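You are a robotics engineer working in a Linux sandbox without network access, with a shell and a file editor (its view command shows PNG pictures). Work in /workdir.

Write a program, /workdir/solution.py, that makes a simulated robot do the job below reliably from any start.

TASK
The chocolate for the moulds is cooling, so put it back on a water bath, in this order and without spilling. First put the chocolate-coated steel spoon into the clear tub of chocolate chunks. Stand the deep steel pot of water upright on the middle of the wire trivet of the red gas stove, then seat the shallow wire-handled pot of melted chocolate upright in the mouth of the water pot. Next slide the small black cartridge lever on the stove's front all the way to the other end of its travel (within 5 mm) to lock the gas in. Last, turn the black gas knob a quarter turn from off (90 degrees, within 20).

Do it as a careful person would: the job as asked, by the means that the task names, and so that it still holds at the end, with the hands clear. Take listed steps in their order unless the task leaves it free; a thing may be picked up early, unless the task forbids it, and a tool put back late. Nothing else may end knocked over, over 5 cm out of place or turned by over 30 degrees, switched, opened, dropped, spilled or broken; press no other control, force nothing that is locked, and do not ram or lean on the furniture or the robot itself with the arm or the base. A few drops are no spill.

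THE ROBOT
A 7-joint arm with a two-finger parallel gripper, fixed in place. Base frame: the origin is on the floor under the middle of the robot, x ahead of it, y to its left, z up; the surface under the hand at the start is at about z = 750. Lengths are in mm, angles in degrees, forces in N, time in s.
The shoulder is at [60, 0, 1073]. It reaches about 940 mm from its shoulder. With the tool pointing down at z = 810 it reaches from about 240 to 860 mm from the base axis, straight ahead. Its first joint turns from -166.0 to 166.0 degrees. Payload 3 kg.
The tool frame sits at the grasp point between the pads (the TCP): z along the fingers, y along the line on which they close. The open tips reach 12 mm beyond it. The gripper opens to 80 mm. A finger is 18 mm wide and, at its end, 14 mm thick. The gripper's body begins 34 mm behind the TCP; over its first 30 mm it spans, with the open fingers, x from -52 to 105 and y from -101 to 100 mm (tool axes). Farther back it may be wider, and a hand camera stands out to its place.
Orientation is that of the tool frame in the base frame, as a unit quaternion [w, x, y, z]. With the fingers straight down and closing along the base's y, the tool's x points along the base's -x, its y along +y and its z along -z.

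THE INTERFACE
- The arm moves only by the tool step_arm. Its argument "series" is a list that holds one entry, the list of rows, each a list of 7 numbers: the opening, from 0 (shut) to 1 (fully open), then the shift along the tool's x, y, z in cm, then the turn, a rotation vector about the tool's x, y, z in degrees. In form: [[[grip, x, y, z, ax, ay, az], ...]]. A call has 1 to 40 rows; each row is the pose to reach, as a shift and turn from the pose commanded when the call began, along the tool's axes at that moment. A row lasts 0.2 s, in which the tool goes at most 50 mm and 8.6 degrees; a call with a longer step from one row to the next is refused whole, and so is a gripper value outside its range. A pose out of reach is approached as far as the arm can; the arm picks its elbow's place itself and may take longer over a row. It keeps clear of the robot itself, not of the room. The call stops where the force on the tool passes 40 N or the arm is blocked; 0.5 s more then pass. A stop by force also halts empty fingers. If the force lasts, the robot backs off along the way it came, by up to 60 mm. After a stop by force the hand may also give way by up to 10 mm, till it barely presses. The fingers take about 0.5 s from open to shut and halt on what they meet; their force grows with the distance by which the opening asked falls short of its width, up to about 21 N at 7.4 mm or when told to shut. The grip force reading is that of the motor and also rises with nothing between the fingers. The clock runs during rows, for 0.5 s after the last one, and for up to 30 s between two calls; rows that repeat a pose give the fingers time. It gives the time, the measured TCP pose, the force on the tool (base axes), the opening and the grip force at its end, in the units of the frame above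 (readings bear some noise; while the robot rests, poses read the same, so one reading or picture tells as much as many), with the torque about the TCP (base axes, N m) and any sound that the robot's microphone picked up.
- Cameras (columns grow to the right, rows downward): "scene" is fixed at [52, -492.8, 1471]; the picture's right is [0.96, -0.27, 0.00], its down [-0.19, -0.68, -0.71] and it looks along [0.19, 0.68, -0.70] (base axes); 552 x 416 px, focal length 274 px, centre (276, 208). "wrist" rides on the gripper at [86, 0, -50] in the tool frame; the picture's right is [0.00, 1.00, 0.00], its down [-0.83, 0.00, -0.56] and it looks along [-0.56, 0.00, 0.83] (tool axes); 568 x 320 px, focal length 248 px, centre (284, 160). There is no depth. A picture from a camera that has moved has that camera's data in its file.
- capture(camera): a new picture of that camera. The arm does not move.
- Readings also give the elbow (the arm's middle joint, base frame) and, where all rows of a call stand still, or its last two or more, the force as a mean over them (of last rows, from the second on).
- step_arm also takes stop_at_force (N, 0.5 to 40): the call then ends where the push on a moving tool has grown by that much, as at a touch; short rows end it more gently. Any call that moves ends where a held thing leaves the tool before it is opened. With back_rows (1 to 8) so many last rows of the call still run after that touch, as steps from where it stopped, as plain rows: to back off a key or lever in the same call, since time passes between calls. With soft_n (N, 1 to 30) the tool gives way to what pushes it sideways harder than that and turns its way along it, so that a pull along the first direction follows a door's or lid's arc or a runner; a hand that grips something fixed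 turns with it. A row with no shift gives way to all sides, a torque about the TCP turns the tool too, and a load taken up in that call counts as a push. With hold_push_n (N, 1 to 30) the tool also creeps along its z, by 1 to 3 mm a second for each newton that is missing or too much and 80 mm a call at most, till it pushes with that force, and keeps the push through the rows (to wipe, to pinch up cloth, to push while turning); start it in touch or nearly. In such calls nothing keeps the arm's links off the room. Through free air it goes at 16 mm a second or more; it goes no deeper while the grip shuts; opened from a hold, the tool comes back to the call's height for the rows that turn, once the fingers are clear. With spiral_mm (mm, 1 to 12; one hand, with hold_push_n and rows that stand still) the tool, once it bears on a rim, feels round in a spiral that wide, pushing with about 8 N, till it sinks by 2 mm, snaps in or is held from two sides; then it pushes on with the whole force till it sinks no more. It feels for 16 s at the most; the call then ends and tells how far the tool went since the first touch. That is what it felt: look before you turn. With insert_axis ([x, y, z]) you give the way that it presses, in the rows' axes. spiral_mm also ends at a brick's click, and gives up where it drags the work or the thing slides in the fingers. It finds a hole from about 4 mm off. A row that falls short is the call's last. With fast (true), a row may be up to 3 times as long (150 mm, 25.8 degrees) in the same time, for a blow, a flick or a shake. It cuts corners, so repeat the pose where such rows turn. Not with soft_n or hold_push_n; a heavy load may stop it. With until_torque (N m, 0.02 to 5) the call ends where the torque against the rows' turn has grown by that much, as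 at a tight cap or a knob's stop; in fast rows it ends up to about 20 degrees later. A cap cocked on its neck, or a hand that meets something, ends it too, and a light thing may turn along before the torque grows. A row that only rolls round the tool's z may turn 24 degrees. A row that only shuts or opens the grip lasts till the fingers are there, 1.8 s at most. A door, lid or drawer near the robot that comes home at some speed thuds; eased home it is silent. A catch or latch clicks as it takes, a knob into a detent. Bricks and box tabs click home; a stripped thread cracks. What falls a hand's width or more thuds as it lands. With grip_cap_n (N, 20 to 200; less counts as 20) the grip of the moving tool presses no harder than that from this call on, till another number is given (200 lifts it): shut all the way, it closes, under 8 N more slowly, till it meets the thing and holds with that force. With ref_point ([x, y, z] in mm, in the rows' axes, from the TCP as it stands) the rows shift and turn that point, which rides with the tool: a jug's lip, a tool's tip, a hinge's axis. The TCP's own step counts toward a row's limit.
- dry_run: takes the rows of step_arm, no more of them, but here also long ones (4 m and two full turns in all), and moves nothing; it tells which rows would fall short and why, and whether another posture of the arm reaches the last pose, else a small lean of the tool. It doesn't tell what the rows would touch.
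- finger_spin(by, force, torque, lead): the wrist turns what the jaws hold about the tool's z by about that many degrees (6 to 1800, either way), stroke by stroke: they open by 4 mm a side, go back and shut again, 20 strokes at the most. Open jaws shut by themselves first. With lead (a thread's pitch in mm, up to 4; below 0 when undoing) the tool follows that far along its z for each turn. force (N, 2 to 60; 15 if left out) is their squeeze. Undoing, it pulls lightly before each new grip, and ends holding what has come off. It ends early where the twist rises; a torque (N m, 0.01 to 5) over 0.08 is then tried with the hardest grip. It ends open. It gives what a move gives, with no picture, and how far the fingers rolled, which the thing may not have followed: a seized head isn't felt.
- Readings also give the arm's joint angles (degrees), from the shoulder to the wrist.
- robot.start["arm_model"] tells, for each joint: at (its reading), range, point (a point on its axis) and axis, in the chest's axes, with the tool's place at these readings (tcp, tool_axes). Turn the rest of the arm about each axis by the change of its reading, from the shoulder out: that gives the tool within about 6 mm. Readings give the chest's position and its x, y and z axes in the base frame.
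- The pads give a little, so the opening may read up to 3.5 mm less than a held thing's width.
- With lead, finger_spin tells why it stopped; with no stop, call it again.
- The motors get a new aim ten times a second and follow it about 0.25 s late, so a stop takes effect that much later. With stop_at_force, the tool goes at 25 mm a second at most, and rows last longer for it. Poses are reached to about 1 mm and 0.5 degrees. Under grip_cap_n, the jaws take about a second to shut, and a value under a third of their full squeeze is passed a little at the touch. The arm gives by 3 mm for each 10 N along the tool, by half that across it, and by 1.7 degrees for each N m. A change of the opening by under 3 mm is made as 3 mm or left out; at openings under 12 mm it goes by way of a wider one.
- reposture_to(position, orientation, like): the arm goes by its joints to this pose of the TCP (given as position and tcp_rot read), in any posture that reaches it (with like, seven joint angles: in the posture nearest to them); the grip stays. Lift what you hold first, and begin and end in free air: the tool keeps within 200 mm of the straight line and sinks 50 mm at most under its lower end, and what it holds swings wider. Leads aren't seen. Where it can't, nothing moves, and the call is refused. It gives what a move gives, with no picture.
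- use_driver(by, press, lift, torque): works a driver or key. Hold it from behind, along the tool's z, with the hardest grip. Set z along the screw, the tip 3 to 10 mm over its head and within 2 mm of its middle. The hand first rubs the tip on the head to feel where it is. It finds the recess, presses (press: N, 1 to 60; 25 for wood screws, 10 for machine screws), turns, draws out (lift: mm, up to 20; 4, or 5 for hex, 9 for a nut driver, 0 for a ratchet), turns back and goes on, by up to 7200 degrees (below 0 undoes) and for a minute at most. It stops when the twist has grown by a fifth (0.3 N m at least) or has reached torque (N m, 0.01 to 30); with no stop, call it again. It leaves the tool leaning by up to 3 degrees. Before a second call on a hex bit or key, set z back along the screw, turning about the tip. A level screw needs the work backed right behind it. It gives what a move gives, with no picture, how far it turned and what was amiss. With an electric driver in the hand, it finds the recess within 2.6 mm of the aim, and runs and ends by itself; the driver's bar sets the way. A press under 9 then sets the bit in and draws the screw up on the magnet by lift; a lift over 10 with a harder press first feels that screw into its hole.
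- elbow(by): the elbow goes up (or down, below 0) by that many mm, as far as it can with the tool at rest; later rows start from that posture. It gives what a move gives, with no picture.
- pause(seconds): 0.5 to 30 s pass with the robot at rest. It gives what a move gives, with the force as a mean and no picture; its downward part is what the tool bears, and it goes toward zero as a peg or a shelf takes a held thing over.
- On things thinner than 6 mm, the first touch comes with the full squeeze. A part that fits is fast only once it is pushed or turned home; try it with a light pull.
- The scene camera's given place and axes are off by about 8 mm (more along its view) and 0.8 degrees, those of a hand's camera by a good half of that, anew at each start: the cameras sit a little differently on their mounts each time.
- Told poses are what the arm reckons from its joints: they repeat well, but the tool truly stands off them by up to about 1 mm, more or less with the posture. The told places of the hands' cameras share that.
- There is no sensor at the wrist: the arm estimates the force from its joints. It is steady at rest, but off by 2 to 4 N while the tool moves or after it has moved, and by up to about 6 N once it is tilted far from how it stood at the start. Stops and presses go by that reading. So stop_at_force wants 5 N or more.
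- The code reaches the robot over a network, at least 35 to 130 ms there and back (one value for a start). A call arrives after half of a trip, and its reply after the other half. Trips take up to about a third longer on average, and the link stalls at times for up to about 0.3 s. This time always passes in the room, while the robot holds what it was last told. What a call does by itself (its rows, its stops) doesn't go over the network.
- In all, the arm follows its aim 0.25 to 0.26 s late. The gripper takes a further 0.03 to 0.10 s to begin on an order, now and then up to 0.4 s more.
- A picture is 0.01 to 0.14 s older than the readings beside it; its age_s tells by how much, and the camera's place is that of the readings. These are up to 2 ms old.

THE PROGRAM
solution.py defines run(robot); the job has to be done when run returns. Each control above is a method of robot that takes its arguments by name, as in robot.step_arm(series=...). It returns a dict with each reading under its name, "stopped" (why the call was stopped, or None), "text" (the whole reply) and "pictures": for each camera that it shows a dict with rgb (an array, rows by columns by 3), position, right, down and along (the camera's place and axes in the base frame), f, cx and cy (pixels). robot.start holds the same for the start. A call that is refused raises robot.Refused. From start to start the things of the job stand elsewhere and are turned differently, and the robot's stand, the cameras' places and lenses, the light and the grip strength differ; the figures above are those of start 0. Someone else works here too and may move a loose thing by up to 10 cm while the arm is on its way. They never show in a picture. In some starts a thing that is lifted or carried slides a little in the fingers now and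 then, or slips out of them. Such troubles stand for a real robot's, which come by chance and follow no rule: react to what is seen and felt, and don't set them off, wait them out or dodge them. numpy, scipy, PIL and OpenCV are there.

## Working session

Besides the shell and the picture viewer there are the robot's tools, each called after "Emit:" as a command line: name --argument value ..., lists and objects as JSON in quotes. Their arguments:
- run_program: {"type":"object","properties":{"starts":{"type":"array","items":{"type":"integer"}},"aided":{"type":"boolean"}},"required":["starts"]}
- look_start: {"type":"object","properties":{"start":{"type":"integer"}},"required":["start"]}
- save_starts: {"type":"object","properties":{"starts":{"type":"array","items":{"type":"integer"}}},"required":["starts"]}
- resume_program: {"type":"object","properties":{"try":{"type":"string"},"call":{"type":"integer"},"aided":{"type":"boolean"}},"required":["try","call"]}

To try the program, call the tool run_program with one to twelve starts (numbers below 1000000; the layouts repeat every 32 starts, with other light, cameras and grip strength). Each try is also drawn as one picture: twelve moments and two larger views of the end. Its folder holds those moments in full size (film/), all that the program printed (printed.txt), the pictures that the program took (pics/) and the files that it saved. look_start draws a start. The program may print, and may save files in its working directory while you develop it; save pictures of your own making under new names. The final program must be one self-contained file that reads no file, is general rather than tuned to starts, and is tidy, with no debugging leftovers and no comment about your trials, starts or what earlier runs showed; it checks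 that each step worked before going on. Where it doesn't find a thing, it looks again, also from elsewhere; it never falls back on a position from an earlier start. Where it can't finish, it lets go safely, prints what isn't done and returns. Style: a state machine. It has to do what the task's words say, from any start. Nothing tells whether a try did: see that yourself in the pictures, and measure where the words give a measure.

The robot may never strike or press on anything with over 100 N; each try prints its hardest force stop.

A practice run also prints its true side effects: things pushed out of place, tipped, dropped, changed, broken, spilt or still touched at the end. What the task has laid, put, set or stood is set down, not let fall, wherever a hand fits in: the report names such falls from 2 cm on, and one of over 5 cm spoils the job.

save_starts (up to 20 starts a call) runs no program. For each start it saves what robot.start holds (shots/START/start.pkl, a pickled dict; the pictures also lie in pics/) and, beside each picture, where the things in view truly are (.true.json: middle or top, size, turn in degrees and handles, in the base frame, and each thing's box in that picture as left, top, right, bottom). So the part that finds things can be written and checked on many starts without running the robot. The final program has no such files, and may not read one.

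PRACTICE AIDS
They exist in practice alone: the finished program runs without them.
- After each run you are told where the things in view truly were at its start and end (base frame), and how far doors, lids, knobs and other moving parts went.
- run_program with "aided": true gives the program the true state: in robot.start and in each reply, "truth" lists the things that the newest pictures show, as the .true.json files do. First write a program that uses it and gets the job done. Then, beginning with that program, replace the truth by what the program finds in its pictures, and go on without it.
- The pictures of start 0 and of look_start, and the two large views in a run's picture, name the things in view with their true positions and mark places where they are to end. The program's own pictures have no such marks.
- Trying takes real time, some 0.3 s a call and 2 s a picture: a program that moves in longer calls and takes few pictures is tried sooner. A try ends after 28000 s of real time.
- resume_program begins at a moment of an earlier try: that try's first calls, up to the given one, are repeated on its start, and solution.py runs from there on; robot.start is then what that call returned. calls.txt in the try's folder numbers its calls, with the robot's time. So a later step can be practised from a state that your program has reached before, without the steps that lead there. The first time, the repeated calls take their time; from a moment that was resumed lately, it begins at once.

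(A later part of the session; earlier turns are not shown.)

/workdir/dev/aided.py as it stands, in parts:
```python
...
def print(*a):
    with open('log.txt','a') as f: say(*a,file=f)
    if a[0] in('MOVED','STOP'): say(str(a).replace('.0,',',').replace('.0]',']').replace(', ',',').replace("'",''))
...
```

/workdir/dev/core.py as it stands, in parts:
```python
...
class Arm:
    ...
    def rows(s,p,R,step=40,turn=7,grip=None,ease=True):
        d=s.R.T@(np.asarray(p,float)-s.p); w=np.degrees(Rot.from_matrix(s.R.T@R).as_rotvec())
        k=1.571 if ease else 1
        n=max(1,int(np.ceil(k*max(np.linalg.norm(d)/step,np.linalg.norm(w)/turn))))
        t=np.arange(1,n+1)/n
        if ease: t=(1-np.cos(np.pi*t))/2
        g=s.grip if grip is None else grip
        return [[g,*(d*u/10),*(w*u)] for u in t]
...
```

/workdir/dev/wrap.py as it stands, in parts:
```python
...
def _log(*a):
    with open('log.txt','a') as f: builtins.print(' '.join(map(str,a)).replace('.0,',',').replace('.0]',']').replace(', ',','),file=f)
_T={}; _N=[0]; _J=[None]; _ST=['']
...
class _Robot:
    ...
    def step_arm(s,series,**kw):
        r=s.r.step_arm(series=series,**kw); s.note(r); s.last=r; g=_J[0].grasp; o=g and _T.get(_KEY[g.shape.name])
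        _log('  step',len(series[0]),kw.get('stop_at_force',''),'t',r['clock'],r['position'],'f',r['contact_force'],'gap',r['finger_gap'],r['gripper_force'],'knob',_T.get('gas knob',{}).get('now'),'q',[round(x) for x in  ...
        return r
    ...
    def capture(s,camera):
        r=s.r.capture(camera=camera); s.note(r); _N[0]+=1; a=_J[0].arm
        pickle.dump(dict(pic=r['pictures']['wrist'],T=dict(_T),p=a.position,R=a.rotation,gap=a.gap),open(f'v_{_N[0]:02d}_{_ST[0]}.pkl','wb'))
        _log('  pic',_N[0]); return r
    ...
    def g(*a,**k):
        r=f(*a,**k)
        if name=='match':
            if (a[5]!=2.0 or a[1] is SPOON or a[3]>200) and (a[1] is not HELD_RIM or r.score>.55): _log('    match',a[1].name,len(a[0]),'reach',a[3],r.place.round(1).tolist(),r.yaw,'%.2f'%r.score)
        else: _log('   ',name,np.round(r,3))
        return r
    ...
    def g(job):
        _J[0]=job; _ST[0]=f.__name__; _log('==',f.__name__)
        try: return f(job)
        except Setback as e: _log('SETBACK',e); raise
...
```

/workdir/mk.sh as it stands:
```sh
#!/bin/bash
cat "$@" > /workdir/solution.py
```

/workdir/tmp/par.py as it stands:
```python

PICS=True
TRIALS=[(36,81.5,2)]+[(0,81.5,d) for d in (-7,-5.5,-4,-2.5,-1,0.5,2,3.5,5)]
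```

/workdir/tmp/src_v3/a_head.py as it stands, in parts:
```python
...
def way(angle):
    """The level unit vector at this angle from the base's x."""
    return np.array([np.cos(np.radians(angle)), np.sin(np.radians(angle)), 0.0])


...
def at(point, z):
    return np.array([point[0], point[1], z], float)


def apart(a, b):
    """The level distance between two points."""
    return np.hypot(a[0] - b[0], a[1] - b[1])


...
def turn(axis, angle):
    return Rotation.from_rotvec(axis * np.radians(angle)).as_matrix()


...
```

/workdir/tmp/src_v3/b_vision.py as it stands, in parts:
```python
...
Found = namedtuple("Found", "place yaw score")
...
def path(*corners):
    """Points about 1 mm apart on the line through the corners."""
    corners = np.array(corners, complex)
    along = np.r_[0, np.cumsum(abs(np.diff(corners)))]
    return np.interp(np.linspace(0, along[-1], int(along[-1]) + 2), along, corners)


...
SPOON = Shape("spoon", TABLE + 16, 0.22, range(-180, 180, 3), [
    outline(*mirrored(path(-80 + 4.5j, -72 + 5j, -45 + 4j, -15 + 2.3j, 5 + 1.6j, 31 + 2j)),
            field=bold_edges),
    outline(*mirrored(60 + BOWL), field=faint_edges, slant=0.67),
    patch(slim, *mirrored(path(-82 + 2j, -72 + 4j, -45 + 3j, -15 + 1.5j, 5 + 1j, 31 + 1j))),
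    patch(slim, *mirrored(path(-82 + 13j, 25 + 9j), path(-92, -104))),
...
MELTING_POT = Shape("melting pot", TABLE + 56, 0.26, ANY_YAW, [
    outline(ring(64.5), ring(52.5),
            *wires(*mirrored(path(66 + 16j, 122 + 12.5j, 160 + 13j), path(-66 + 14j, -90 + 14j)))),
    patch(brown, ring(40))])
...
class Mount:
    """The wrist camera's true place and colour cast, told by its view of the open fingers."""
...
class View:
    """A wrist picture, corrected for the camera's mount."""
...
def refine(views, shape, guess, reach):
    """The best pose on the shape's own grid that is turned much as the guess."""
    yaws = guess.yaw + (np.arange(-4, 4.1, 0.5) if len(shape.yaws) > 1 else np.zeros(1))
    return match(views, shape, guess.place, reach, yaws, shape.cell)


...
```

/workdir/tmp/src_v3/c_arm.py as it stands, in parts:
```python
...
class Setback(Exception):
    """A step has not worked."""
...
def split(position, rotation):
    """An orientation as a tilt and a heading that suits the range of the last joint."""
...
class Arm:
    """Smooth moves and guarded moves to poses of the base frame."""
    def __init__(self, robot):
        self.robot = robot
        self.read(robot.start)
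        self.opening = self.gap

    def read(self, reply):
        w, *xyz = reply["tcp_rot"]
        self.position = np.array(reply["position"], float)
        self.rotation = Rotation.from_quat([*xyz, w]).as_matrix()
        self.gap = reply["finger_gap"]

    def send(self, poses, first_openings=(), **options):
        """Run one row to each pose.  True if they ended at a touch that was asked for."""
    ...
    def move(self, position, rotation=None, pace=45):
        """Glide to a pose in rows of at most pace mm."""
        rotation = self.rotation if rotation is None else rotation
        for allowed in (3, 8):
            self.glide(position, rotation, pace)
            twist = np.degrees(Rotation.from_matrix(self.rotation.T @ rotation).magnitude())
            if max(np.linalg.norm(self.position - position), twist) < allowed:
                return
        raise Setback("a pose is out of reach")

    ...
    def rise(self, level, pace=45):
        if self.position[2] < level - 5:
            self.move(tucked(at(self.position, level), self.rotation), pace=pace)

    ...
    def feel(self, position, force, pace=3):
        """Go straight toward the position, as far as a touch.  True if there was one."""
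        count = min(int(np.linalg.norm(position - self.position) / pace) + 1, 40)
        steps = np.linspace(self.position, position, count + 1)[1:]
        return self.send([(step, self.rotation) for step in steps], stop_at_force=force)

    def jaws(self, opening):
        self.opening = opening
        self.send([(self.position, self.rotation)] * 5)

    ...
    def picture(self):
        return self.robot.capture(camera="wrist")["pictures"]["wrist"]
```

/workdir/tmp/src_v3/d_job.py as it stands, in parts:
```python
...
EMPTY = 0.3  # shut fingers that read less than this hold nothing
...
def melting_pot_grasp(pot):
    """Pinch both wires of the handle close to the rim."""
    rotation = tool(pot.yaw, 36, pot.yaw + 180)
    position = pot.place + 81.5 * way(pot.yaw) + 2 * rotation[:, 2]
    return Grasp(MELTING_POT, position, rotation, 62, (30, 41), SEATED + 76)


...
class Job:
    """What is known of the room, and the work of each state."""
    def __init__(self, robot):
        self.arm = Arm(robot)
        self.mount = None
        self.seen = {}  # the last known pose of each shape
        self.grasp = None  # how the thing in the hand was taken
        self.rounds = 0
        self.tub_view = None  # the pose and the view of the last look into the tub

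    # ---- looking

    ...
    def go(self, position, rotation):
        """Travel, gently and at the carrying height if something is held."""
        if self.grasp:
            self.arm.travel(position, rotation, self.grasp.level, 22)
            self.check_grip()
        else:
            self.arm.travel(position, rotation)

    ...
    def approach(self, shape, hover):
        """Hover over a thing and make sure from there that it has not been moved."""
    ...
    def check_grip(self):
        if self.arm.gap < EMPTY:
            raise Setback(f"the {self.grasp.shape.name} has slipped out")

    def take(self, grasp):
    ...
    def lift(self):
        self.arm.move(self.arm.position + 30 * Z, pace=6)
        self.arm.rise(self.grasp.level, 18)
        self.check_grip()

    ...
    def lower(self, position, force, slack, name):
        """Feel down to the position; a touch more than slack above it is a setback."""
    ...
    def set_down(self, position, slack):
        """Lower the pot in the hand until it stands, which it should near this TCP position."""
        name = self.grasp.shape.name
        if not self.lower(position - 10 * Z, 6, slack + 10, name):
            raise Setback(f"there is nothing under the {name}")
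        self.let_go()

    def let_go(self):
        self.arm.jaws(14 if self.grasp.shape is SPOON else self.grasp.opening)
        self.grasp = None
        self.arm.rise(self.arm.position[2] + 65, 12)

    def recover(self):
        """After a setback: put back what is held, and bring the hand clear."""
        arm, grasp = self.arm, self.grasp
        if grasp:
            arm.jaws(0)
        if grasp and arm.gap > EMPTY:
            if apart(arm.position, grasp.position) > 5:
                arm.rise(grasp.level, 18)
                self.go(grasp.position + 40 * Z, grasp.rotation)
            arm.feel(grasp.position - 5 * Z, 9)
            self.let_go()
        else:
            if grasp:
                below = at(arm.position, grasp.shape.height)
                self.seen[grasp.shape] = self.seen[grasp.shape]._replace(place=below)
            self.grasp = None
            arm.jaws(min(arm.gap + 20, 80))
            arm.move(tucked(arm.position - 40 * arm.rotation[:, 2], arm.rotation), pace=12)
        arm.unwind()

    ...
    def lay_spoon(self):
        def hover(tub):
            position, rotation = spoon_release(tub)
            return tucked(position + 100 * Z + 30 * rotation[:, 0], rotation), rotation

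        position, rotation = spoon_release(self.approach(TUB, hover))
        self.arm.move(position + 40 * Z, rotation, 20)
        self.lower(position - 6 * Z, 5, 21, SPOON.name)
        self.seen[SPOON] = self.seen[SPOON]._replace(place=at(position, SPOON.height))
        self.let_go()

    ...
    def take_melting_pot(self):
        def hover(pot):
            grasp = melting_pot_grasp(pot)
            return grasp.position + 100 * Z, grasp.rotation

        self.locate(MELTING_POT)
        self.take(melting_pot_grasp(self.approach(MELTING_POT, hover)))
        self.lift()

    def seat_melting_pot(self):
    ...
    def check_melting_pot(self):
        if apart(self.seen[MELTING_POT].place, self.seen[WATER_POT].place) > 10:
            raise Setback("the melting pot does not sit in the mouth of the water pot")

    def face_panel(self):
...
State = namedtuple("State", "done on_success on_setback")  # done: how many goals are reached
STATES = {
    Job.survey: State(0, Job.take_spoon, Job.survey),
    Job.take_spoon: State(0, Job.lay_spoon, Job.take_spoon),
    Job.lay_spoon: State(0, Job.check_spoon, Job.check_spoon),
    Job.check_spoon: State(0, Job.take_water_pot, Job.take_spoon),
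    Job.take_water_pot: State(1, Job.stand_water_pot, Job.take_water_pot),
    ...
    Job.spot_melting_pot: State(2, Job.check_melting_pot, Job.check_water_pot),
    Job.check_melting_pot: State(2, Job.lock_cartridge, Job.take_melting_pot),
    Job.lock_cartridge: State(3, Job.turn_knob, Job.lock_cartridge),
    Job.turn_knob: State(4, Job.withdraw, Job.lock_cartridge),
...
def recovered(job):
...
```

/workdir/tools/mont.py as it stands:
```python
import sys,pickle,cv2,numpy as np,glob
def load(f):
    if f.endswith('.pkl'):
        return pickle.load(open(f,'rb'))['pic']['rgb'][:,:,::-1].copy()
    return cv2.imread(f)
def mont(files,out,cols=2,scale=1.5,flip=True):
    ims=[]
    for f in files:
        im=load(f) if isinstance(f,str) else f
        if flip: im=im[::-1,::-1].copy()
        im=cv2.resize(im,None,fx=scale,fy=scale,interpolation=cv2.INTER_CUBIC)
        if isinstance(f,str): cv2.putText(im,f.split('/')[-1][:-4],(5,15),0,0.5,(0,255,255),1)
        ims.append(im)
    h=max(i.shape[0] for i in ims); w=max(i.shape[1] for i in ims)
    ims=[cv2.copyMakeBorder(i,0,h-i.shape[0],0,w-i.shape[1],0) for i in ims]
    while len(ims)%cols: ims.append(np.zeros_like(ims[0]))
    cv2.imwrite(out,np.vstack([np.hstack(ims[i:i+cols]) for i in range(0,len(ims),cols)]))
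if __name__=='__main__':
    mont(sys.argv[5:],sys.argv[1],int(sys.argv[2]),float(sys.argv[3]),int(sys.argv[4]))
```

```bash
cd /workdir && cat > dev/e16.py <<'EOF'

def run(robot):
    def show(r):
        print(r.get('position'),r.get('contact_force'),r.get('finger_gap'),(r.get('stopped') or '')[:20],[(t['name'][:5],t['centre'],t['yaw'],t['tilt']) for t in r.get('truth') or [] if 'pot' in t['name']])
    arm=Arm(robot); arm.opening=0; R=arm.rotation
    def down(*hs,o=0,**k):
        r=robot.step_arm(series=[[[o,*((-h*Z)@R/10).tolist(),0,0,0] for h in hs]],**k); return r
    r=robot.start
    while r['finger_gap']>25 and not r['stopped']: r=down(2.5,5,stop_at_force=6)
    show(r)
    for i in range(MORE):
        r=down(2.5,5,7.5,10,stop_at_force=6); show(r)
        if r['stopped']: break
    show(down(0,0,0,0,0,o=.77))
    show(down(*np.linspace(0,-65,10)[1:],o=.77))
EOF
echo -e "\nMORE=0" > tmp/par.py; ./mk.sh src/*.py tmp/par.py dev/e16.py
```

```text
(no output)
```

Emit:
resume_program --try "047_start7838" --call 116 --aided true

```text
start 7838: the program ran to its end; ended at 219 s after 2 calls; force stops 0; side effects: none; picture: runs/055_start7838/film.png
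truly, at the start (base frame, mm): dessert spoon middle [628.0, 99.0, 764.0], turned -89.0 degrees; chocolate chunk tub middle [844.0, 345.0, 794.0], turned -85.0 degrees; steel water pot middle [429.0, 77.0, 797.0], turned -157.0 degrees; stove trivet top [806.0, 1.0, 865.0], turned -90.0 degrees; melting pot middle [589.0, 392.0, 784.0], turned -100.0 degrees; water bath top [422.0, 94.0, 790.0], turned -135.0 degrees; cartridge lever middle [669.0, -163.0, 818.0], slid to 0.0 (shut 0.0, open 34.0); gas knob middle [669.0, -107.0, 798.0], turned to 0.0 degrees (shut 0.0, open 170.0); filled mould middle [589.0, 225.0, 753.0], turned 2.0 degrees
truly, at the end (base frame, mm): dessert spoon middle [840.0, 346.0, 825.0], turned -97.0 degrees; chocolate chunk tub middle [844.0, 345.0, 794.0], turned -85.0 degrees; steel water pot middle [812.0, 21.0, 912.0], turned 1.0 degrees; melting pot middle [780.0, 24.0, 946.0], turned -122.0 degrees; water bath top [812.0, 2.0, 905.0], turned 23.0 degrees; cartridge lever middle [669.0, -163.0, 818.0], slid to 0.0 (shut 0.0, open 34.0); gas knob middle [669.0, -107.0, 798.0], turned to 0.0 degrees (shut 0.0, open 170.0); wire trivet middle [812.0, 9.0, 853.0], turned -90.0 degrees; portable gas stove middle [810.0, -28.0, 806.0], turned -91.0 degrees; cartridge cover middle [817.0, -160.0, 832.0], turned to -0.0 degrees (shut 0.0, open 100.0); chopping board middle [608.0, -75.0, 754.0], turned -93.0 degrees; filled mould middle [589.0, 225.0, 753.0], turned 2.0 degrees; chocolate slab middle [811.0, 353.0, 816.0], turned -85.0 degrees; long chocolate shard middle [865.0, 327.0, 822.0], turned -82.0 degrees; pointed chocolate chunk middle [798.0, 359.0, 834.0], turned -85.0 degrees; dark chocolate pack middle [962.0, 286.0,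 826.0], turned -91.0 degrees
truly, parts that move: cartridge lever slides from 0 (shut) to 34 (open) mm: 0 at the start, 0 to 0 on the way, 0 at the end; gas knob turns from 0 (shut) to 170 (open) degrees: 0 at the start, 0 to 0 on the way, 0 at the end; cartridge cover turns from 0 (shut) to 100 (open) degrees: -0 at the start, -0 to -0 on the way, -0 at the end
[741.4, 44.4, 975.4] [-0.7, -0.7, -2.4] 34.0 stopped in row 27: t [('steel', [812.0, 21.0, 912.0], 1.0, 0), ('melti', [778.0, 20.0, 950.0], -119.0, 10)]
[741.9, 44.4, 974.8] [0.3, 0.0, -2.2] 61.0  [('steel', [812.0, 21.0, 912.0], 1.0, 0), ('melti', [780.0, 24.0, 946.0], -122.0, 1)]
[741.6, 44.1, 1040.3] [2.5, -0.2, -2.5] 61.0  [('steel', [812.0, 21.0, 912.0], 1.0, 0), ('melti', [780.0, 24.0, 946.0], -122.0, 1)]
```

Emit:
resume_program --try "047_start7838" --call 115 --aided true

```text
start 7838: the program ran to its end; ended at 228 s after 17 calls; force stops 0; side effects: something was spilt; picture: runs/056_start7838/film.png
truly, at the start (base frame, mm): dessert spoon middle [628.0, 99.0, 764.0], turned -89.0 degrees; chocolate chunk tub middle [844.0, 345.0, 794.0], turned -85.0 degrees; steel water pot middle [429.0, 77.0, 797.0], turned -157.0 degrees; stove trivet top [806.0, 1.0, 865.0], turned -90.0 degrees; melting pot middle [589.0, 392.0, 784.0], turned -100.0 degrees; water bath top [422.0, 94.0, 790.0], turned -135.0 degrees; cartridge lever middle [669.0, -163.0, 818.0], slid to 0.0 (shut 0.0, open 34.0); gas knob middle [669.0, -107.0, 798.0], turned to 0.0 degrees (shut 0.0, open 170.0); filled mould middle [589.0, 225.0, 753.0], turned 2.0 degrees
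truly, at the end (base frame, mm): dessert spoon middle [840.0, 346.0, 825.0], turned -97.0 degrees; chocolate chunk tub middle [844.0, 345.0, 794.0], turned -85.0 degrees; steel water pot middle [799.0, 28.0, 912.0], turned -2.0 degrees; melting pot middle [765.0, 30.0, 947.0], turned -123.0 degrees; water bath top [799.0, 9.0, 905.0], turned 20.0 degrees; cartridge lever middle [669.0, -163.0, 818.0], slid to 0.0 (shut 0.0, open 34.0); gas knob middle [669.0, -107.0, 798.0], turned to 0.0 degrees (shut 0.0, open 170.0); wire trivet middle [803.0, 14.0, 853.0], turned -90.0 degrees; portable gas stove middle [810.0, -28.0, 806.0], turned -91.0 degrees; cartridge cover middle [817.0, -160.0, 832.0], turned to -0.0 degrees (shut 0.0, open 100.0); gas cartridge middle [824.0, -152.0, 802.0], turned -91.0 degrees; chopping board middle [608.0, -75.0, 754.0], turned -93.0 degrees; filled mould middle [589.0, 225.0, 753.0], turned 2.0 degrees; chocolate slab middle [811.0, 353.0, 816.0], turned -85.0 degrees; long chocolate shard middle [865.0, 327.0, 822.0], turned -82.0 degrees; pointed chocolate chunk middle [798.0, 359.0, 834.0], turned -85.0 degrees
truly, parts that move: cartridge lever slides from 0 (shut) to 34 (open) mm: 0 at the start, 0 to 0 on the way, 0 at the end; gas knob turns from 0 (shut) to 170 (open) degrees: 0 at the start, 0 to 0 on the way, 0 at the end; cartridge cover turns from 0 (shut) to 100 (open) degrees: -0 at the start, -0 to -0 on the way, -0 at the end
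[742.5, 44.9, 975.0] [0.9, -0.2, -1.0] 34.0 stopped in row 2: th [('steel', [812.0, 22.0, 912.0], 1.0, 0), ('melti', [779.0, 20.0, 950.0], -119.0, 9)]
[742.1, 44.9, 974.7] [0.5, 2.1, -3.1] 61.3  [('steel', [800.0, 29.0, 912.0], -2.0, 0), ('melti', [769.0, 32.0, 953.0], -123.0, 2)]
[742.1, 44.5, 1039.7] [1.3, -1.4, -2.0] 61.0  [('steel', [799.0, 28.0, 912.0], -2.0, 0), ('melti', [765.0, 30.0, 947.0], -123.0, 1)]
```

```bash
cd /workdir && python3 - <<'EOF'
import glob,re,collections
C=collections.Counter(); W=[]
for f in sorted(glob.glob('runs/*/log.txt')):
    st=None; rows=collections.defaultdict(list)
    for l in open(f):
        if l.startswith('=='): st=l.split()[1]
        m=re.search(r'gap ([\d.]+) .*\(\[.*\],(-?[\d.]+),(\d+)\)',l)
        if m and st: rows[st].append((float(m[1]),int(m[3])))
    r=[x for x in rows['take_melting_pot']+rows['seat_melting_pot'] if x[0]<45]
    if r:
        t=max(x[1] for x in r); C[t]+=1
        if t>3 or min(x[0] for x in r)<33: print(f[5:-8],r)
    w=[x[0] for x in rows['take_water_pot']+rows['stand_water_pot'] if x[0]<30]
    if w: W.append((min(w),max(w),f[5:-8]))
print(sorted(C.items())); print(sorted(W)[:8], max(x[1] for x in W))
EOF
grep -h -B1 -A8 '== lay_spoon' runs/048_start8040/log.txt | cut -c1-220; sed -n 36,52p runs/047_start8040/calls.txt | tr '\n' ';'; ls runs/047_start8040/pics | grep png | sed -n 13,18p
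```

```text
023_start2044 [(35.6, 3), (35.6, 3), (34.6, 6), (34.6, 6), (34.6, 6)]
024_start3010 [(35.9, 2), (43.7, 0), (0.0, 0), (0.0, 0), (35.5, 2), (35.5, 2), (35.5, 2), (35.5, 2), (35.5, 2)]
028_start2042 [(0.0, 0), (0.0, 0), (35.1, 2), (35.1, 3), (35.1, 2), (35.1, 2), (35.1, 2)]
[(2, 12), (3, 22), (6, 1)]
[(0.0, 4.3, '017_start2042'), (0.0, 4.4, '017_start2045'), (3.5, 4.4, '041_start5515'), (3.6, 4.3, '023_start2044'), (3.8, 4.5, '028_start3001'), (4.0, 4.4, '039_start5717'), (4.2, 4.5, '017_start2043'), (4.3, 4.3, '017_start2027')] 9.3
  step 13  t 66.1 [627.7,27.7,944.8] f [0.4,0.2,-1.8] gap 1.5 18.6 knob 0.0 q [-21,9,20,140,-29,4,-64]  ([623,54,936],-82,63)
== lay_spoon
  step 22  t 71.1 [823.3,249.6,948.9] f [2.3,-1.6,-0.6] gap 1.5 19.1 knob 0.0 q [14,45,9,76,-37,43,-24]  ([829,276,940],-104,63)
  pic 13
    match tub 1 reach 45 [847,297,837] 96.0 0.48
  step 6  t 73.0 [837.8,279.3,888.1] f [1.5,-1.8,-0.5] gap 1.5 18.6 knob 0.0 q [18,56,8,66,-38,44,-23]  ([843,305,879],-104,63)
  step 16 5 t 77.0 [837.8,277.2,848] f [3.3,-2.5,1.8] gap 1.5 19.5 knob 0.0 q [18,60,6,65,-38,40,-21] stopped in row 16: the force on the tool changed by as much as was ask ([843,303,842],-103,63)
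  step 5  t 78.8 [837.1,280,850.1] f [4,-1.5,3.7] gap 13.1 0.1 knob 0.0 q [18,60,6,64,-38,41,-21]  ([842,300,825],-99,13)
  step 9  t 81.5 [837.3,279.5,912.1] f [-0.9,-1.8,-1.8] gap 13.5 0.1 knob 0.0 q [18,54,8,66,-37,45,-24]  
  step 2  t 82.5 [837,279.9,915.4] f [0.4,0.3,-0.2] gap 13.5 0.1 knob 0.0 q [18,53,8,66,-37,46,-24]  
36 68.3 s step_arm;37 73.3 s step_arm;38 73.4 s capture;39 75.3 s step_arm;40 77.9 s step_arm;41 78.9 s step_arm;42 80.6 s step_arm;43 81.5 s step_arm;44 83.1 s step_arm;45 85.1 s step_arm;46 90.5 s step_arm;47 93.1 s step_arm;48 96.8 s step_arm;49 98.6 s step_arm;50 101.0 s step_arm;51 103.2 s step_arm;52 106.0 s reposture_to;034_wrist.png
037_wrist.png
048_wrist.png
072_wrist.png
081_wrist.png
083_wrist.png
```

```bash
cd /workdir && cat > solution.py <<'EOF'
def run(robot):
    r=robot.start
    print(r.get('position'),r['tcp_rot'],r.get('contact_force'),r.get('wrist_torque'),r.get('finger_gap'),r['stopped'],[t for t in r.get('truth') or [] if 'spoon' in t['name']])
    robot.capture(camera='wrist')
EOF
python3 tools/mont.py tmp/m.png 2 1.15 1 runs/047_start8040/pics/048_wrist.png runs/048_start8040/v_13_lay_spoon.pkl; python3 - <<'EOF'
import sys,pickle; sys.path[:0]=['tmp','tools']
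import numpy as np, solution_v3 as S, pics
P=pics.load('runs/047_start8040'); m=S.Mount(P[1:6]); print(m.shift,m.quality)
p=[p for p in P if p['name']=='048'][0]
f=S.refine([S.View(p,1.7,m)],S.TUB,S.Found(np.array([844.,295,837]),95,0),45); print(f)
EOF
grep -h -A3 '== lay_spoon' runs/04[15]_*/log.txt | grep match
```

```text
[ 0.25452568 -0.83036267 -5.18096703] 0.32704582810401917
Found(place=array([847., 297., 837.]), yaw=96.0, score=np.float32(0.46698248))
    match tub 1 reach 45 [845,345,837] 94.5 0.61
    match tub 1 reach 45 [894,96,837] 96.5 0.54
    match tub 1 reach 45 [843,346,837] 96.0 0.53
    match tub 1 reach 45 [845,346,837] 95.5 0.56
    match tub 1 reach 45 [844,345,837] 95.5 0.49
    match tub 1 reach 45 [845,397,837] 95.5 0.42
    match tub 1 reach 45 [843,346,837] 95.0 0.51
    match tub 1 reach 45 [893,296,837] 95.5 0.64
    match tub 1 reach 45 [845,346,837] 95.5 0.40
    match tub 1 reach 45 [845,344,837] 94.5 0.50
    match tub 1 reach 45 [844,246,837] 95.0 0.48
    match tub 1 reach 45 [845,347,837] 96.5 0.51
```

View /workdir/tmp/m.png

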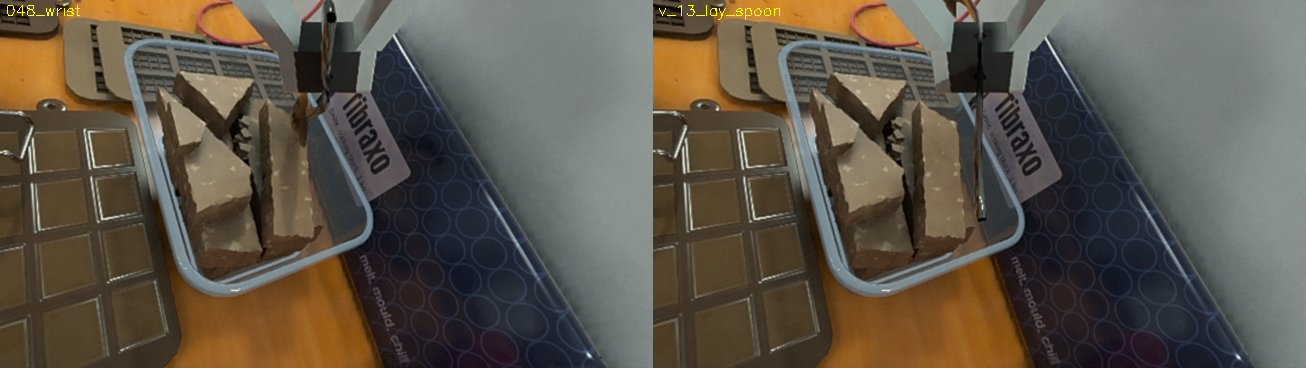

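Emit:
resume_program --try "047_start8040" --call 40 --aided true

```text
start 8040: the program ran to its end; ended at 78 s after 1 calls; force stops 0; side effects: spoon is still touched; picture: runs/057_start8040/film.png
truly, at the start (base frame, mm): dessert spoon middle [628.0, 49.0, 764.0], turned -89.0 degrees; chocolate chunk tub middle [844.0, 295.0, 794.0], turned -85.0 degrees; steel water pot middle [344.0, -257.0, 797.0], turned -57.0 degrees; stove trivet top [806.0, -49.0, 865.0], turned -90.0 degrees; melting pot middle [589.0, 342.0, 784.0], turned -100.0 degrees; water bath top [328.0, -267.0, 790.0], turned -35.0 degrees; cartridge lever middle [669.0, -213.0, 818.0], slid to 0.0 (shut 0.0, open 34.0); gas knob middle [669.0, -157.0, 798.0], turned to 0.0 degrees (shut 0.0, open 170.0); chopping board middle [608.0, -125.0, 754.0], turned -93.0 degrees
truly, at the end (base frame, mm): dessert spoon middle [851.0, 306.0, 844.0], turned -111.0 degrees; chocolate chunk tub middle [844.0, 295.0, 794.0], turned -85.0 degrees; steel water pot middle [344.0, -257.0, 797.0], turned -57.0 degrees; stove trivet top [806.0, -49.0, 865.0], turned -90.0 degrees; melting pot middle [589.0, 342.0, 784.0], turned -100.0 degrees; water bath top [328.0, -267.0, 790.0], turned -35.0 degrees; cartridge lever middle [669.0, -213.0, 818.0], slid to 0.0 (shut 0.0, open 34.0); gas knob middle [669.0, -157.0, 798.0], turned to 0.0 degrees (shut 0.0, open 170.0); long chocolate shard middle [859.0, 270.0, 821.0], turned -78.0 degrees; pointed chocolate chunk middle [801.0, 307.0, 834.0], turned -85.0 degrees; chocolate slab middle [814.0, 301.0, 816.0], turned -85.0 degrees; chocolate chip middle [842.0, 304.0, 813.0], turned 160.0 degrees; chocolate chip middle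 [845.0, 318.0, 813.0], turned 109.0 degrees; chocolate chip middle [846.0, 318.0, 807.0], turned -40.0 degrees; chocolate chip middle [850.0, 332.0, 813.0], turned 60.0 degrees; chocolate slab middle [820.0, 294.0, 791.0], turned -85.0 degrees
truly, parts that move: cartridge lever slides from 0 (shut) to 34 (open) mm: 0 at the start, 0 to 0 on the way, 0 at the end; gas knob turns from 0 (shut) to 170 (open) degrees: 0 at the start, 0 to 0 on the way, 0 at the end; cartridge cover turns from 0 (shut) to 100 (open) degrees: -0 at the start, -0 to -0 on the way, -0 at the end
[837.3, 278.7, 866.2] [0.133, -0.543, 0.804, -0.203] [2.2, -2.7, 1.3] [0.22, 0.21, -0.06] 1.1 stopped in row 10: the force on the tool changed by as much as was asked; the commanded pose now lies on the row's line, as far along as the tool got [{'name': 'dessert spoon', 'centre': [851.0, 306.0, 844.0], 'size': [175.0, 37.0, 16.0], 'yaw': -111.0, 'tilt': 66, 'foot_top_z': [796.0, 893.0]}]
```

```bash
cd /workdir && cat > dev/e16.py <<'EOF'

def run(robot):
    job=Job(_Robot(robot)); _J[0]=job; arm=job.arm; arm.opening=0
    def show(): 
        r=arm.robot.last; t=_T['dessert spoon']
        print(r['position'],r['contact_force'],r['finger_gap'],bool(r['stopped']),t['centre'],t['yaw'],t['tilt'],t['foot_top_z'])
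    p=at(arm.position,848-6)
    arm.move(arm.position+8*Z); show()
    arm.feel(p,F); show()
    arm.jaws(14); show(); arm.rise(arm.position[2]+65,12); show(); arm.picture()
EOF
echo -e "\nF=10" > tmp/par.py; ./mk.sh src/*.py dev/wrap.py tmp/par.py dev/e16.py
```

```text
(no output)
```

Emit:
resume_program --try "047_start8040" --call 40 --aided true

```text
start 8040: the program ran to its end; ended at 85 s after 5 calls; force stops 0; side effects: none; picture: runs/058_start8040/film.png
truly, at the start (base frame, mm): dessert spoon middle [628.0, 49.0, 764.0], turned -89.0 degrees; chocolate chunk tub middle [844.0, 295.0, 794.0], turned -85.0 degrees; steel water pot middle [344.0, -257.0, 797.0], turned -57.0 degrees; stove trivet top [806.0, -49.0, 865.0], turned -90.0 degrees; melting pot middle [589.0, 342.0, 784.0], turned -100.0 degrees; water bath top [328.0, -267.0, 790.0], turned -35.0 degrees; cartridge lever middle [669.0, -213.0, 818.0], slid to 0.0 (shut 0.0, open 34.0); gas knob middle [669.0, -157.0, 798.0], turned to 0.0 degrees (shut 0.0, open 170.0); chopping board middle [608.0, -125.0, 754.0], turned -93.0 degrees
truly, at the end (base frame, mm): dessert spoon middle [854.0, 303.0, 834.0], turned -113.0 degrees; chocolate chunk tub middle [844.0, 296.0, 794.0], turned -85.0 degrees; steel water pot middle [344.0, -257.0, 797.0], turned -57.0 degrees; stove trivet top [806.0, -49.0, 865.0], turned -90.0 degrees; melting pot middle [589.0, 342.0, 784.0], turned -100.0 degrees; water bath top [328.0, -267.0, 790.0], turned -35.0 degrees; cartridge lever middle [669.0, -213.0, 818.0], slid to 0.0 (shut 0.0, open 34.0); gas knob middle [669.0, -157.0, 798.0], turned to 0.0 degrees (shut 0.0, open 170.0); pointed chocolate chunk middle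 [801.0, 308.0, 834.0], turned -85.0 degrees; long chocolate shard middle [860.0, 270.0, 821.0], turned -77.0 degrees; chocolate slab middle [814.0, 302.0, 816.0], turned -85.0 degrees; chocolate chip middle [842.0, 305.0, 813.0], turned 161.0 degrees; chocolate chip middle [845.0, 319.0, 813.0], turned 108.0 degrees; chocolate chip middle [842.0, 304.0, 807.0], turned 10.0 degrees; chocolate chip middle [850.0, 332.0, 813.0], turned 60.0 degrees; chocolate chip middle [846.0, 318.0, 807.0], turned -40.0 degrees
truly, parts that move: cartridge lever slides from 0 (shut) to 34 (open) mm: 0 at the start, 0 to 0 on the way, 0 at the end; gas knob turns from 0 (shut) to 170 (open) degrees: 0 at the start, 0 to 0 on the way, 0 at the end
[836.8, 279.0, 874.2] [2.5, 0.0, -1.3] 1.1 False [850.0, 307.0, 852.0] -110.0 66 [803.0, 901.0]
[837.7, 277.3, 864.8] [1.3, -2.4, 0.2] 1.1 True [851.0, 306.0, 844.0] -110.0 64 [799.0, 890.0]
[836.9, 278.9, 864.4] [3.5, -0.4, -2.0] 14.2 False [854.0, 303.0, 834.0] -113.0 3 [822.0, 846.0]
[837.2, 278.3, 929.3] [1.2, -1.9, -1.3] 14.2 False [854.0, 303.0, 834.0] -113.0 3 [822.0, 846.0]
```

```bash
cd /workdir && python3 - <<'EOF'
p='src/d_job.py'; s=open(p).read()
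def rep(a,b):
    global s
    assert s.count(a)==1,a
    s=s.replace(a,b)
rep('''        if self.arm.gap < EMPTY:
            raise Setback(f"the {self.grasp.shape.name} has slipped out")
''','''        if self.arm.gap < self.grasp.widths[0]:
            raise Setback(f"the {self.grasp.shape.name} has slipped")
''')
rep('''        """After a setback: put back what is held, and bring the hand clear."""
        arm, grasp = self.arm, self.grasp
        if grasp:
            arm.jaws(0)
        if grasp and arm.gap > EMPTY:
            if apart(arm.position, grasp.position) > 5:
                arm.rise(grasp.level, 18)
                self.go(grasp.position + 40 * Z, grasp.rotation)
            arm.feel(grasp.position - 5 * Z, 9)
            self.let_go()
        else:
            if grasp:
                below = at(arm.position, grasp.shape.height)
                self.seen[grasp.shape] = self.seen[grasp.shape]._replace(place=below)
            self.grasp = None
''','''        """After a setback: put back what is held, put down what dangles, bring the hand clear."""
        arm, grasp = self.arm, self.grasp
        if grasp:
            arm.jaws(0)
            if arm.gap < grasp.widths[0]:
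                below = at(arm.position, grasp.shape.height)
                self.seen[grasp.shape] = self.seen[grasp.shape]._replace(place=below)
            elif apart(arm.position, grasp.position) > 5:
                arm.rise(grasp.level, 18)
                self.go(grasp.position + 40 * Z, grasp.rotation)
        if grasp and arm.gap > EMPTY:
            if not arm.touching:
                arm.feel(at(arm.position, grasp.position[2] - 5), 9)
            self.let_go()
        else:
            self.grasp = None
''')
rep('''        self.tub_view = None  # the pose and the view of the last look into the tub
''','''        self.tub_view = None  # the pose and the view of the last look into the tub
        self.parking = None  # where the melting pot has stood on the table
''')
rep('''        self.take(melting_pot_grasp(self.approach(MELTING_POT, hover)))
        self.lift()
''','''        pot = self.approach(MELTING_POT, hover)
        self.parking = self.parking or pot
        self.take(melting_pot_grasp(pot))
        self.lift()
''')
rep('''            raise Setback("the melting pot does not sit in the mouth of the water pot")
''','''            raise Setback("the melting pot does not sit where the water pot's mouth was")

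    def park_melting_pot(self):
        """Put it back on the table, so that the water pot can be seen and set right."""
        self.take_melting_pot()
        grasp = melting_pot_grasp(self.parking)
        self.go(at(grasp.position, grasp.level), grasp.rotation)
        self.set_down(grasp.position, 18)
        self.seen[MELTING_POT] = self.parking
''')
rep('''    Job.check_melting_pot: State(2, Job.lock_cartridge, Job.take_melting_pot),
''','''    Job.check_melting_pot: State(2, Job.lock_cartridge, Job.park_melting_pot),
    Job.park_melting_pot: State(2, Job.check_water_pot, Job.spot_melting_pot),
''')
rep("self.lower(position - 6 * Z, 5, 21, SPOON.name)","self.lower(position - 6 * Z, 5, 30, SPOON.name)")
open(p,'w').write(s)
p='src/c_arm.py'; s=open(p).read()
rep('''        self.opening = self.gap

''','''        self.opening = self.gap
        self.touching = False  # whether the last move ended at a touch

''')
rep('''        return self.send([(step, self.rotation) for step in steps], stop_at_force=force)
''','''        self.touching = self.send([(step, self.rotation) for step in steps], stop_at_force=force)
        return self.touching
''')
rep('''        rotation = self.rotation if rotation is None else rotation
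        for allowed''','''        rotation = self.rotation if rotation is None else rotation
        self.touching = False
        for allowed''')
open(p,'w').write(s)
EOF
cat > dev/e18.py <<'EOF'

_mg=melting_pot_grasp; _ROLL=[0]
_take=Job.take
def _take2(job,g):
    if g.shape is MELTING_POT and _ROLL[0]:
        h=job.seen[MELTING_POT].yaw
        _take(job,g._replace(rotation=turn(way(h),_ROLL[0])@g.rotation)); job.grasp=g; _ROLL[0]=0
    else: _take(job,g)
Job.take=_take2
def run(robot):
    job=Job(_Robot(robot)); _J[0]=job; arm=job.arm; S={f.__name__:f for f in STATES}; out=open('trials.txt','w')
    def upto(state,end):
        for _ in range(14):
            if state.__name__==end: return True
            try: state(job); state=STATES[state].on_success
            except Setback as e:
                print('   ',state.__name__,e,file=out,flush=True); recovered(job); state=STATES[state].on_setback
    S['survey'](job)
    upto(S['take_water_pot'],'take_melting_pot')
    for roll in ROLLS:
        _ROLL[0]=roll; _log('TRIAL',roll)
        ok=upto(S['take_melting_pot'],'lock_cartridge')
        print(roll,ok,[(_T[n]['centre'],_T[n]['tilt']) for n in('steel water pot','melting pot','wire trivet')],file=out,flush=True)
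        if not ok or not upto(S['park_melting_pot'],'take_melting_pot'): break
EOF
echo -e "\nROLLS=[9,-9,12,-12]" > tmp/par.py; ./mk.sh src/*.py dev/wrap.py tmp/par.py dev/e18.py; awk 'length>100{print FILENAME": "FNR}' src/*.py
```

```text
(no output)
```

Emit:
run_program --starts '[6424,6626]' --aided true

```text
start 6424: the program ran to its end; ended at 455 s after 241 calls; force stops 4, the hardest at 46 N; side effects: spilled 9 ml or g; something was spilt; picture: runs/059_start6424/film.png
truly, at the start (base frame, mm): dessert spoon middle [628.0, 99.0, 764.0], turned -89.0 degrees; chocolate chunk tub middle [844.0, 346.0, 794.0], turned -84.0 degrees; steel water pot middle [408.0, -195.0, 797.0], turned -107.0 degrees; stove trivet top [806.0, 1.0, 865.0], turned -90.0 degrees; melting pot middle [588.0, 393.0, 784.0], turned -100.0 degrees; water bath top [390.0, -190.0, 790.0], turned -85.0 degrees; cartridge lever middle [669.0, -163.0, 818.0], slid to 0.0 (shut 0.0, open 34.0); gas knob middle [669.0, -107.0, 798.0], turned to 0.0 degrees (shut 0.0, open 170.0)
truly, at the end (base frame, mm): dessert spoon middle [628.0, 99.0, 764.0], turned -89.0 degrees; chocolate chunk tub middle [844.0, 346.0, 794.0], turned -84.0 degrees; steel water pot middle [917.0, -56.0, 906.0], turned 151.0 degrees; stove trivet top [799.0, 7.0, 865.0], turned -85.0 degrees; melting pot middle [802.0, -45.0, 917.0], turned 106.0 degrees; water bath top [924.0, -39.0, 899.0], turned 174.0 degrees; cartridge lever middle [669.0, -163.0, 818.0], slid to 0.2 (shut 0.0, open 34.0); gas knob middle [669.0, -107.0, 798.0], turned to 0.0 degrees (shut 0.0, open 170.0)
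truly, parts that move: cartridge lever slides from 0 (shut) to 34 (open) mm: 0 at the start, 0 to 0.2 on the way, 0.2 at the end; gas knob turns from 0 (shut) to 170 (open) degrees: 0 at the start, 0 to 0 on the way, 0 at the end; cartridge cover turns from 0 (shut) to 100 (open) degrees: -0 at the start, -0 to -0 on the way, -0 at the end

start 6626: the program ran to its end; ended at 833 s after 480 calls; force stops 0; side effects: melting pot tipped; spilled 83 ml or g; melting pot was dropped, not set down; something was spilt; melting pot was let fall 23 cm into its place; picture: runs/059_start6626/film.png
truly, at the start (base frame, mm): dessert spoon middle [628.0, 99.0, 764.0], turned -89.0 degrees; chocolate chunk tub middle [844.0, 346.0, 794.0], turned -84.0 degrees; steel water pot middle [327.0, 138.0, 797.0], turned 12.0 degrees; stove trivet top [806.0, 1.0, 865.0], turned -90.0 degrees; melting pot middle [588.0, 393.0, 784.0], turned -100.0 degrees; water bath top [331.0, 120.0, 790.0], turned 34.0 degrees; cartridge lever middle [669.0, -163.0, 818.0], slid to 0.0 (shut 0.0, open 34.0); gas knob middle [669.0, -107.0, 798.0], turned to 0.0 degrees (shut 0.0, open 170.0); filled mould middle [589.0, 225.0, 753.0], turned 2.0 degrees
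truly, at the end (base frame, mm): dessert spoon middle [628.0, 99.0, 764.0], turned -89.0 degrees; chocolate chunk tub middle [844.0, 346.0, 794.0], turned -84.0 degrees; steel water pot middle [811.0, -16.0, 912.0], turned -178.0 degrees; melting pot middle [579.0, 426.0, 782.0], turned 48.0 degrees; cartridge lever middle [669.0, -163.0, 818.0], slid to 0.0 (shut 0.0, open 34.0); gas knob middle [669.0, -107.0, 798.0], turned to 0.0 degrees (shut 0.0, open 170.0)
truly, parts that move: cartridge lever slides from 0 (shut) to 34 (open) mm: 0 at the start, 0 to 0 on the way, 0 at the end; gas knob turns from 0 (shut) to 170 (open) degrees: 0 at the start, 0 to 0 on the way, 0 at the end; cartridge cover turns from 0 (shut) to 100 (open) degrees: -0 at the start, -0 to -0 on the way, -0 at the end
```

```bash
cd /workdir && for d in runs/059*; do cat $d/trials.txt; awk '/^TRIAL/{print} /^==/{s=$2} s=="seat_melting_pot" && /step/ && /\(\[/' $d/log.txt | sed -E 's/ knob.*\] +(stop)?[^(]*\(/ \1 (/; s/  step//' | cut -c1-130; done
```

```text
    check_melting_pot the melting pot does not sit where the water pot's mouth was
    park_melting_pot the fingers missed the melting pot
    spot_melting_pot the melting pot is not on the water pot
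    check_water_pot the water pot is not on the middle of the trivet
    take_water_pot something is in the way of the water pot
    take_water_pot something is in the way of the water pot
    take_water_pot a pose is out of reach
    take_water_pot something is in the way of the water pot
    take_water_pot a move was stopped: stopped in row 2: the force on the tool passed its limit at 43 N (the readings are from after the stop); the commanded pose is now the measured one
    take_water_pot a move was stopped: stopped in row 14: the force on the tool passed its limit at 46 N (the readings are from after the stop); the commanded pose is now the measured one
    take_water_pot a move was stopped: stopped in row 13: the force on the tool passed its limit at 40 N (the readings are from after the stop); the commanded pose is now the measured one
9 None [([917.0, -56.0, 906.0], 19), ([802.0, -45.0, 917.0], 18), ([805.0, 16.0, 853.0], 0)]
TRIAL 9
 29  t 154.1 [740.4,45.9,1045] f [1.1,0.4,-0.6] gap 35.3 30.2  ([777,28,1025],-120,9)
 2  t 155.3 [739.7,40.9,1045.7] f [-0.2,2.4,-1.1] gap 35.3 30.0  ([776,23,1025],-120,9)
 30 6 t 161.4 [739.9,41.6,970.5] f [-0.1,2.5,-0.5] gap 35.3 29.4 stop ([776,24,950],-120,9)
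 5  t 163.2 [740.7,40.9,970.7] f [-0.3,1.5,1.3] gap 62.3 0.1  ([777,22,947],-119,1)
    take_melting_pot a move was stopped: stopped in row 19: the held thing left the tool; the commanded pose is now the measured one
    take_melting_pot the melting pot is not to be seen
    take_melting_pot the melting pot is not to be seen
    take_melting_pot the melting pot is not to be seen
    take_melting_pot the melting pot is not to be seen
    take_melting_pot the melting pot is not to be seen
    take_melting_pot the melting pot is not to be seen
    take_melting_pot the melting pot is not to be seen
    take_melting_pot the melting pot is not to be seen
    take_melting_pot the melting pot is not to be seen
    take_melting_pot the melting pot is not to be seen
    take_melting_pot the melting pot is not to be seen
    take_melting_pot the melting pot is not to be seen
    take_melting_pot the melting pot is not to be seen
9 None [([811.0, -16.0, 912.0], 0), ([579.0, 426.0, 782.0], 173), ([812.0, 9.0, 853.0], 0)]
TRIAL 9
```

```bash
cd /workdir; f(){ sed -E 's/ knob [^ ]* q (\[[^]]*\]) (stop)?[^(]*/ \2 /; s/  step//' | cut -c1-150; }; awk '/^TRIAL/{p=1} p' runs/059_start6424/log.txt | grep -v 'pic ' | sed -n '9,44p' | f; echo; awk '/^TRIAL/{p=1} p' runs/059_start6626/log.txt | grep -v 'pic ' | sed -n '7,16p' | f; python3 - <<'EOF'
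import pickle,glob
for f in sorted(glob.glob('/workdir/runs/059_start6424/v_*_s[ep]*.pkl')):
    T=pickle.load(open(f,'rb'))['T']; print(f[-26:],[(T[n]['centre'],T[n]['yaw'],T[n]['tilt']) for n in('steel water pot','melting pot','wire trivet')])
EOF
```

```text
 3  t 134.1 [546.6,399.4,869.2] f [-0.3,1.2,1.6] gap 62.0 0.0  
 22 8 t 139.1 [547.4,400.7,804.7] f [-0.1,1.2,2.2] gap 62.0 0.1  
 5  t 141.0 [547.7,400,805.1] f [0.1,1.4,0.9] gap 35.3 29.8  
 8  t 143.2 [547.5,400.5,834.6] f [-0.2,0.7,-1.6] gap 35.3 30.2  ([587,394,814],-99,3)
 19  t 147.7 [546.5,399.9,1045.3] f [-0.6,2.2,0] gap 35.3 30.4  ([586,393,1025],-99,3)
== seat_melting_pot
 29  t 154.1 [740.4,45.9,1045] f [1.1,0.4,-0.6] gap 35.3 30.2  ([777,28,1025],-120,9)
    match melting pot's rim 1 reach 16 [804.6,6.1,1054.6] 149.5 0.60
    match melting pot's rim 1 reach 16 [806.6,10.1,1052.6] 149.5 0.59
    match melting pot's rim 1 reach 16 [806.6,10.1,1050.6] 149.5 0.63
    match melting pot's rim 1 reach 16 [805.6,10.1,1048.6] 149.5 0.66
    match melting pot's rim 1 reach 16 [810.6,9.1,1046.6] 149.5 0.65
    match melting pot's rim 1 reach 16 [810.6,10.1,1044.6] 149.5 0.68
    match melting pot's rim 1 reach 16 [810.6,9.1,1042.6] 149.5 0.61
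    match melting pot's rim 1 reach 16 [802.6,9.1,1040.6] 149.5 0.61
    match melting pot's rim 1 reach 16 [802.6,10.1,1038.6] 149.5 0.61
    match melting pot's rim 1 reach 16 [802.6,10.1,1036.6] 149.5 0.59
    match melting pot's rim 1 reach 16 [801.6,10.1,1034.6] 149.5 0.56
    match melting pot's rim 1 reach 16 [817.6,20.1,1032.6] 149.5 0.55
    match melting pot's rim 1 reach 16 [816.6,21.1,1030.6] 149.5 0.55
    match melting pot's rim 1 reach 16 [814.6,21.1,1026.6] 149.5 0.56
 2  t 155.3 [739.7,40.9,1045.7] f [-0.2,2.4,-1.1] gap 35.3 30.0  ([776,23,1025],-120,9)
 30 6 t 161.4 [739.9,41.6,970.5] f [-0.1,2.5,-0.5] gap 35.3 29.4 stop ([776,24,950],-120,9)
 5  t 163.2 [740.7,40.9,970.7] f [-0.3,1.5,1.3] gap 62.3 0.1  ([777,22,947],-119,1)
 9  t 165.7 [740,41.2,1035.4] f [0.2,1.6,0.5] gap 62.3 0.0  
== spot_melting_pot
 21  t 170.5 [754.3,30.7,1082.1] f [-0.4,1.8,0] gap 80.0 0.2  
 21  t 175.4 [769.9,21.1,1129.6] f [-1.2,0.7,-0.6] gap 80.0 0.2  
 11  t 178.3 [769.5,-11.9,1128.7] f [-0.9,0.7,-1] gap 80.0 0.0  
    match melting pot 2 reach 8 [859,0,969] 153.5 0.42
 5  t 180.8 [766.7,5.3,1129.9] f [-1.5,0.5,-0.5] gap 80.0 0.0  
    match melting pot 3 reach 8 [859,0,969] 153.5 0.42
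== check_melting_pot
SETBACK the melting pot does not sit where the water pot's mouth was
 5  t 183.4 [766.7,5.1,1129.5] f [-2,0.6,-0.4] gap 80.0 0.2  
 6  t 185.2 [757,4.2,1169.2] f [-0.7,0.1,-0.7] gap 80.0 0.0  

 29  t 138.8 [547.9,401.4,904.3] f [0.4,0.6,0.6] gap 80.1 0.1  
    match melting pot 1 reach 45 [626,386,806] 170.5 0.52
 3  t 140.2 [546.5,399,868.8] f [-0.1,0.1,-0.1] gap 62.0 0.1  
 22 8 t 145.1 [546.4,399.1,804.9] f [-0.6,0.5,0.7] gap 62.0 0.1  
 5  t 146.9 [546.5,399,805] f [0,0.4,0.6] gap 35.2 27.4  
 8  t 149.0 [546.4,398.8,834] f [-1.4,0.3,-2.1] gap 35.2 27.5  ([587,392,813],-99,3)
 19  t 153.0 [546.7,400.1,1044.7] f [-0.4,0.8,-0.4] gap 0.0 22.3 stop ([579,426,782],48,174)
SETBACK a move was stopped: stopped in row 19: the held thing left the tool; the commanded pose is now the measured one
 5  t 154.6 [546.7,400.2,1044.7] f [-0.4,0.6,-0.6] gap 0.0 22.2  ([579,426,782],48,173)
 5  t 156.3 [546.7,400.2,1044.7] f [-0.3,0.7,-0.6] gap 20.0 0.2  
/v_36_seat_melting_pot.pkl [([808.0, -15.0, 912.0], 175.0, 0), ([777.0, 28.0, 1025.0], -120.0, 9), ([812.0, 9.0, 853.0], -90.0, 0)]
/v_37_spot_melting_pot.pkl [([857.0, -20.0, 912.0], 174.0, 0), ([823.0, 17.0, 947.0], -116.0, 1), ([835.0, 16.0, 853.0], -88.0, 0)]
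/v_38_spot_melting_pot.pkl [([857.0, -20.0, 912.0], 174.0, 0), ([823.0, 17.0, 947.0], -116.0, 1), ([835.0, 16.0, 853.0], -88.0, 0)]
/v_39_spot_melting_pot.pkl [([857.0, -20.0, 912.0], 174.0, 0), ([823.0, 17.0, 947.0], -116.0, 1), ([835.0, 16.0, 853.0], -88.0, 0)]
/v_43_spot_melting_pot.pkl [([884.0, -50.0, 912.0], 164.0, 0), ([709.0, 39.0, 1038.0], 53.0, 33), ([813.0, 13.0, 853.0], -89.0, 0)]
/v_44_spot_melting_pot.pkl [([884.0, -50.0, 912.0], 164.0, 0), ([715.0, -40.0, 1039.0], 96.0, 34), ([813.0, 13.0, 853.0], -89.0, 0)]
/v_45_spot_melting_pot.pkl [([884.0, -50.0, 912.0], 164.0, 0), ([705.0, -1.0, 1040.0], 74.0, 34), ([813.0, 13.0, 853.0], -89.0, 0)]
```

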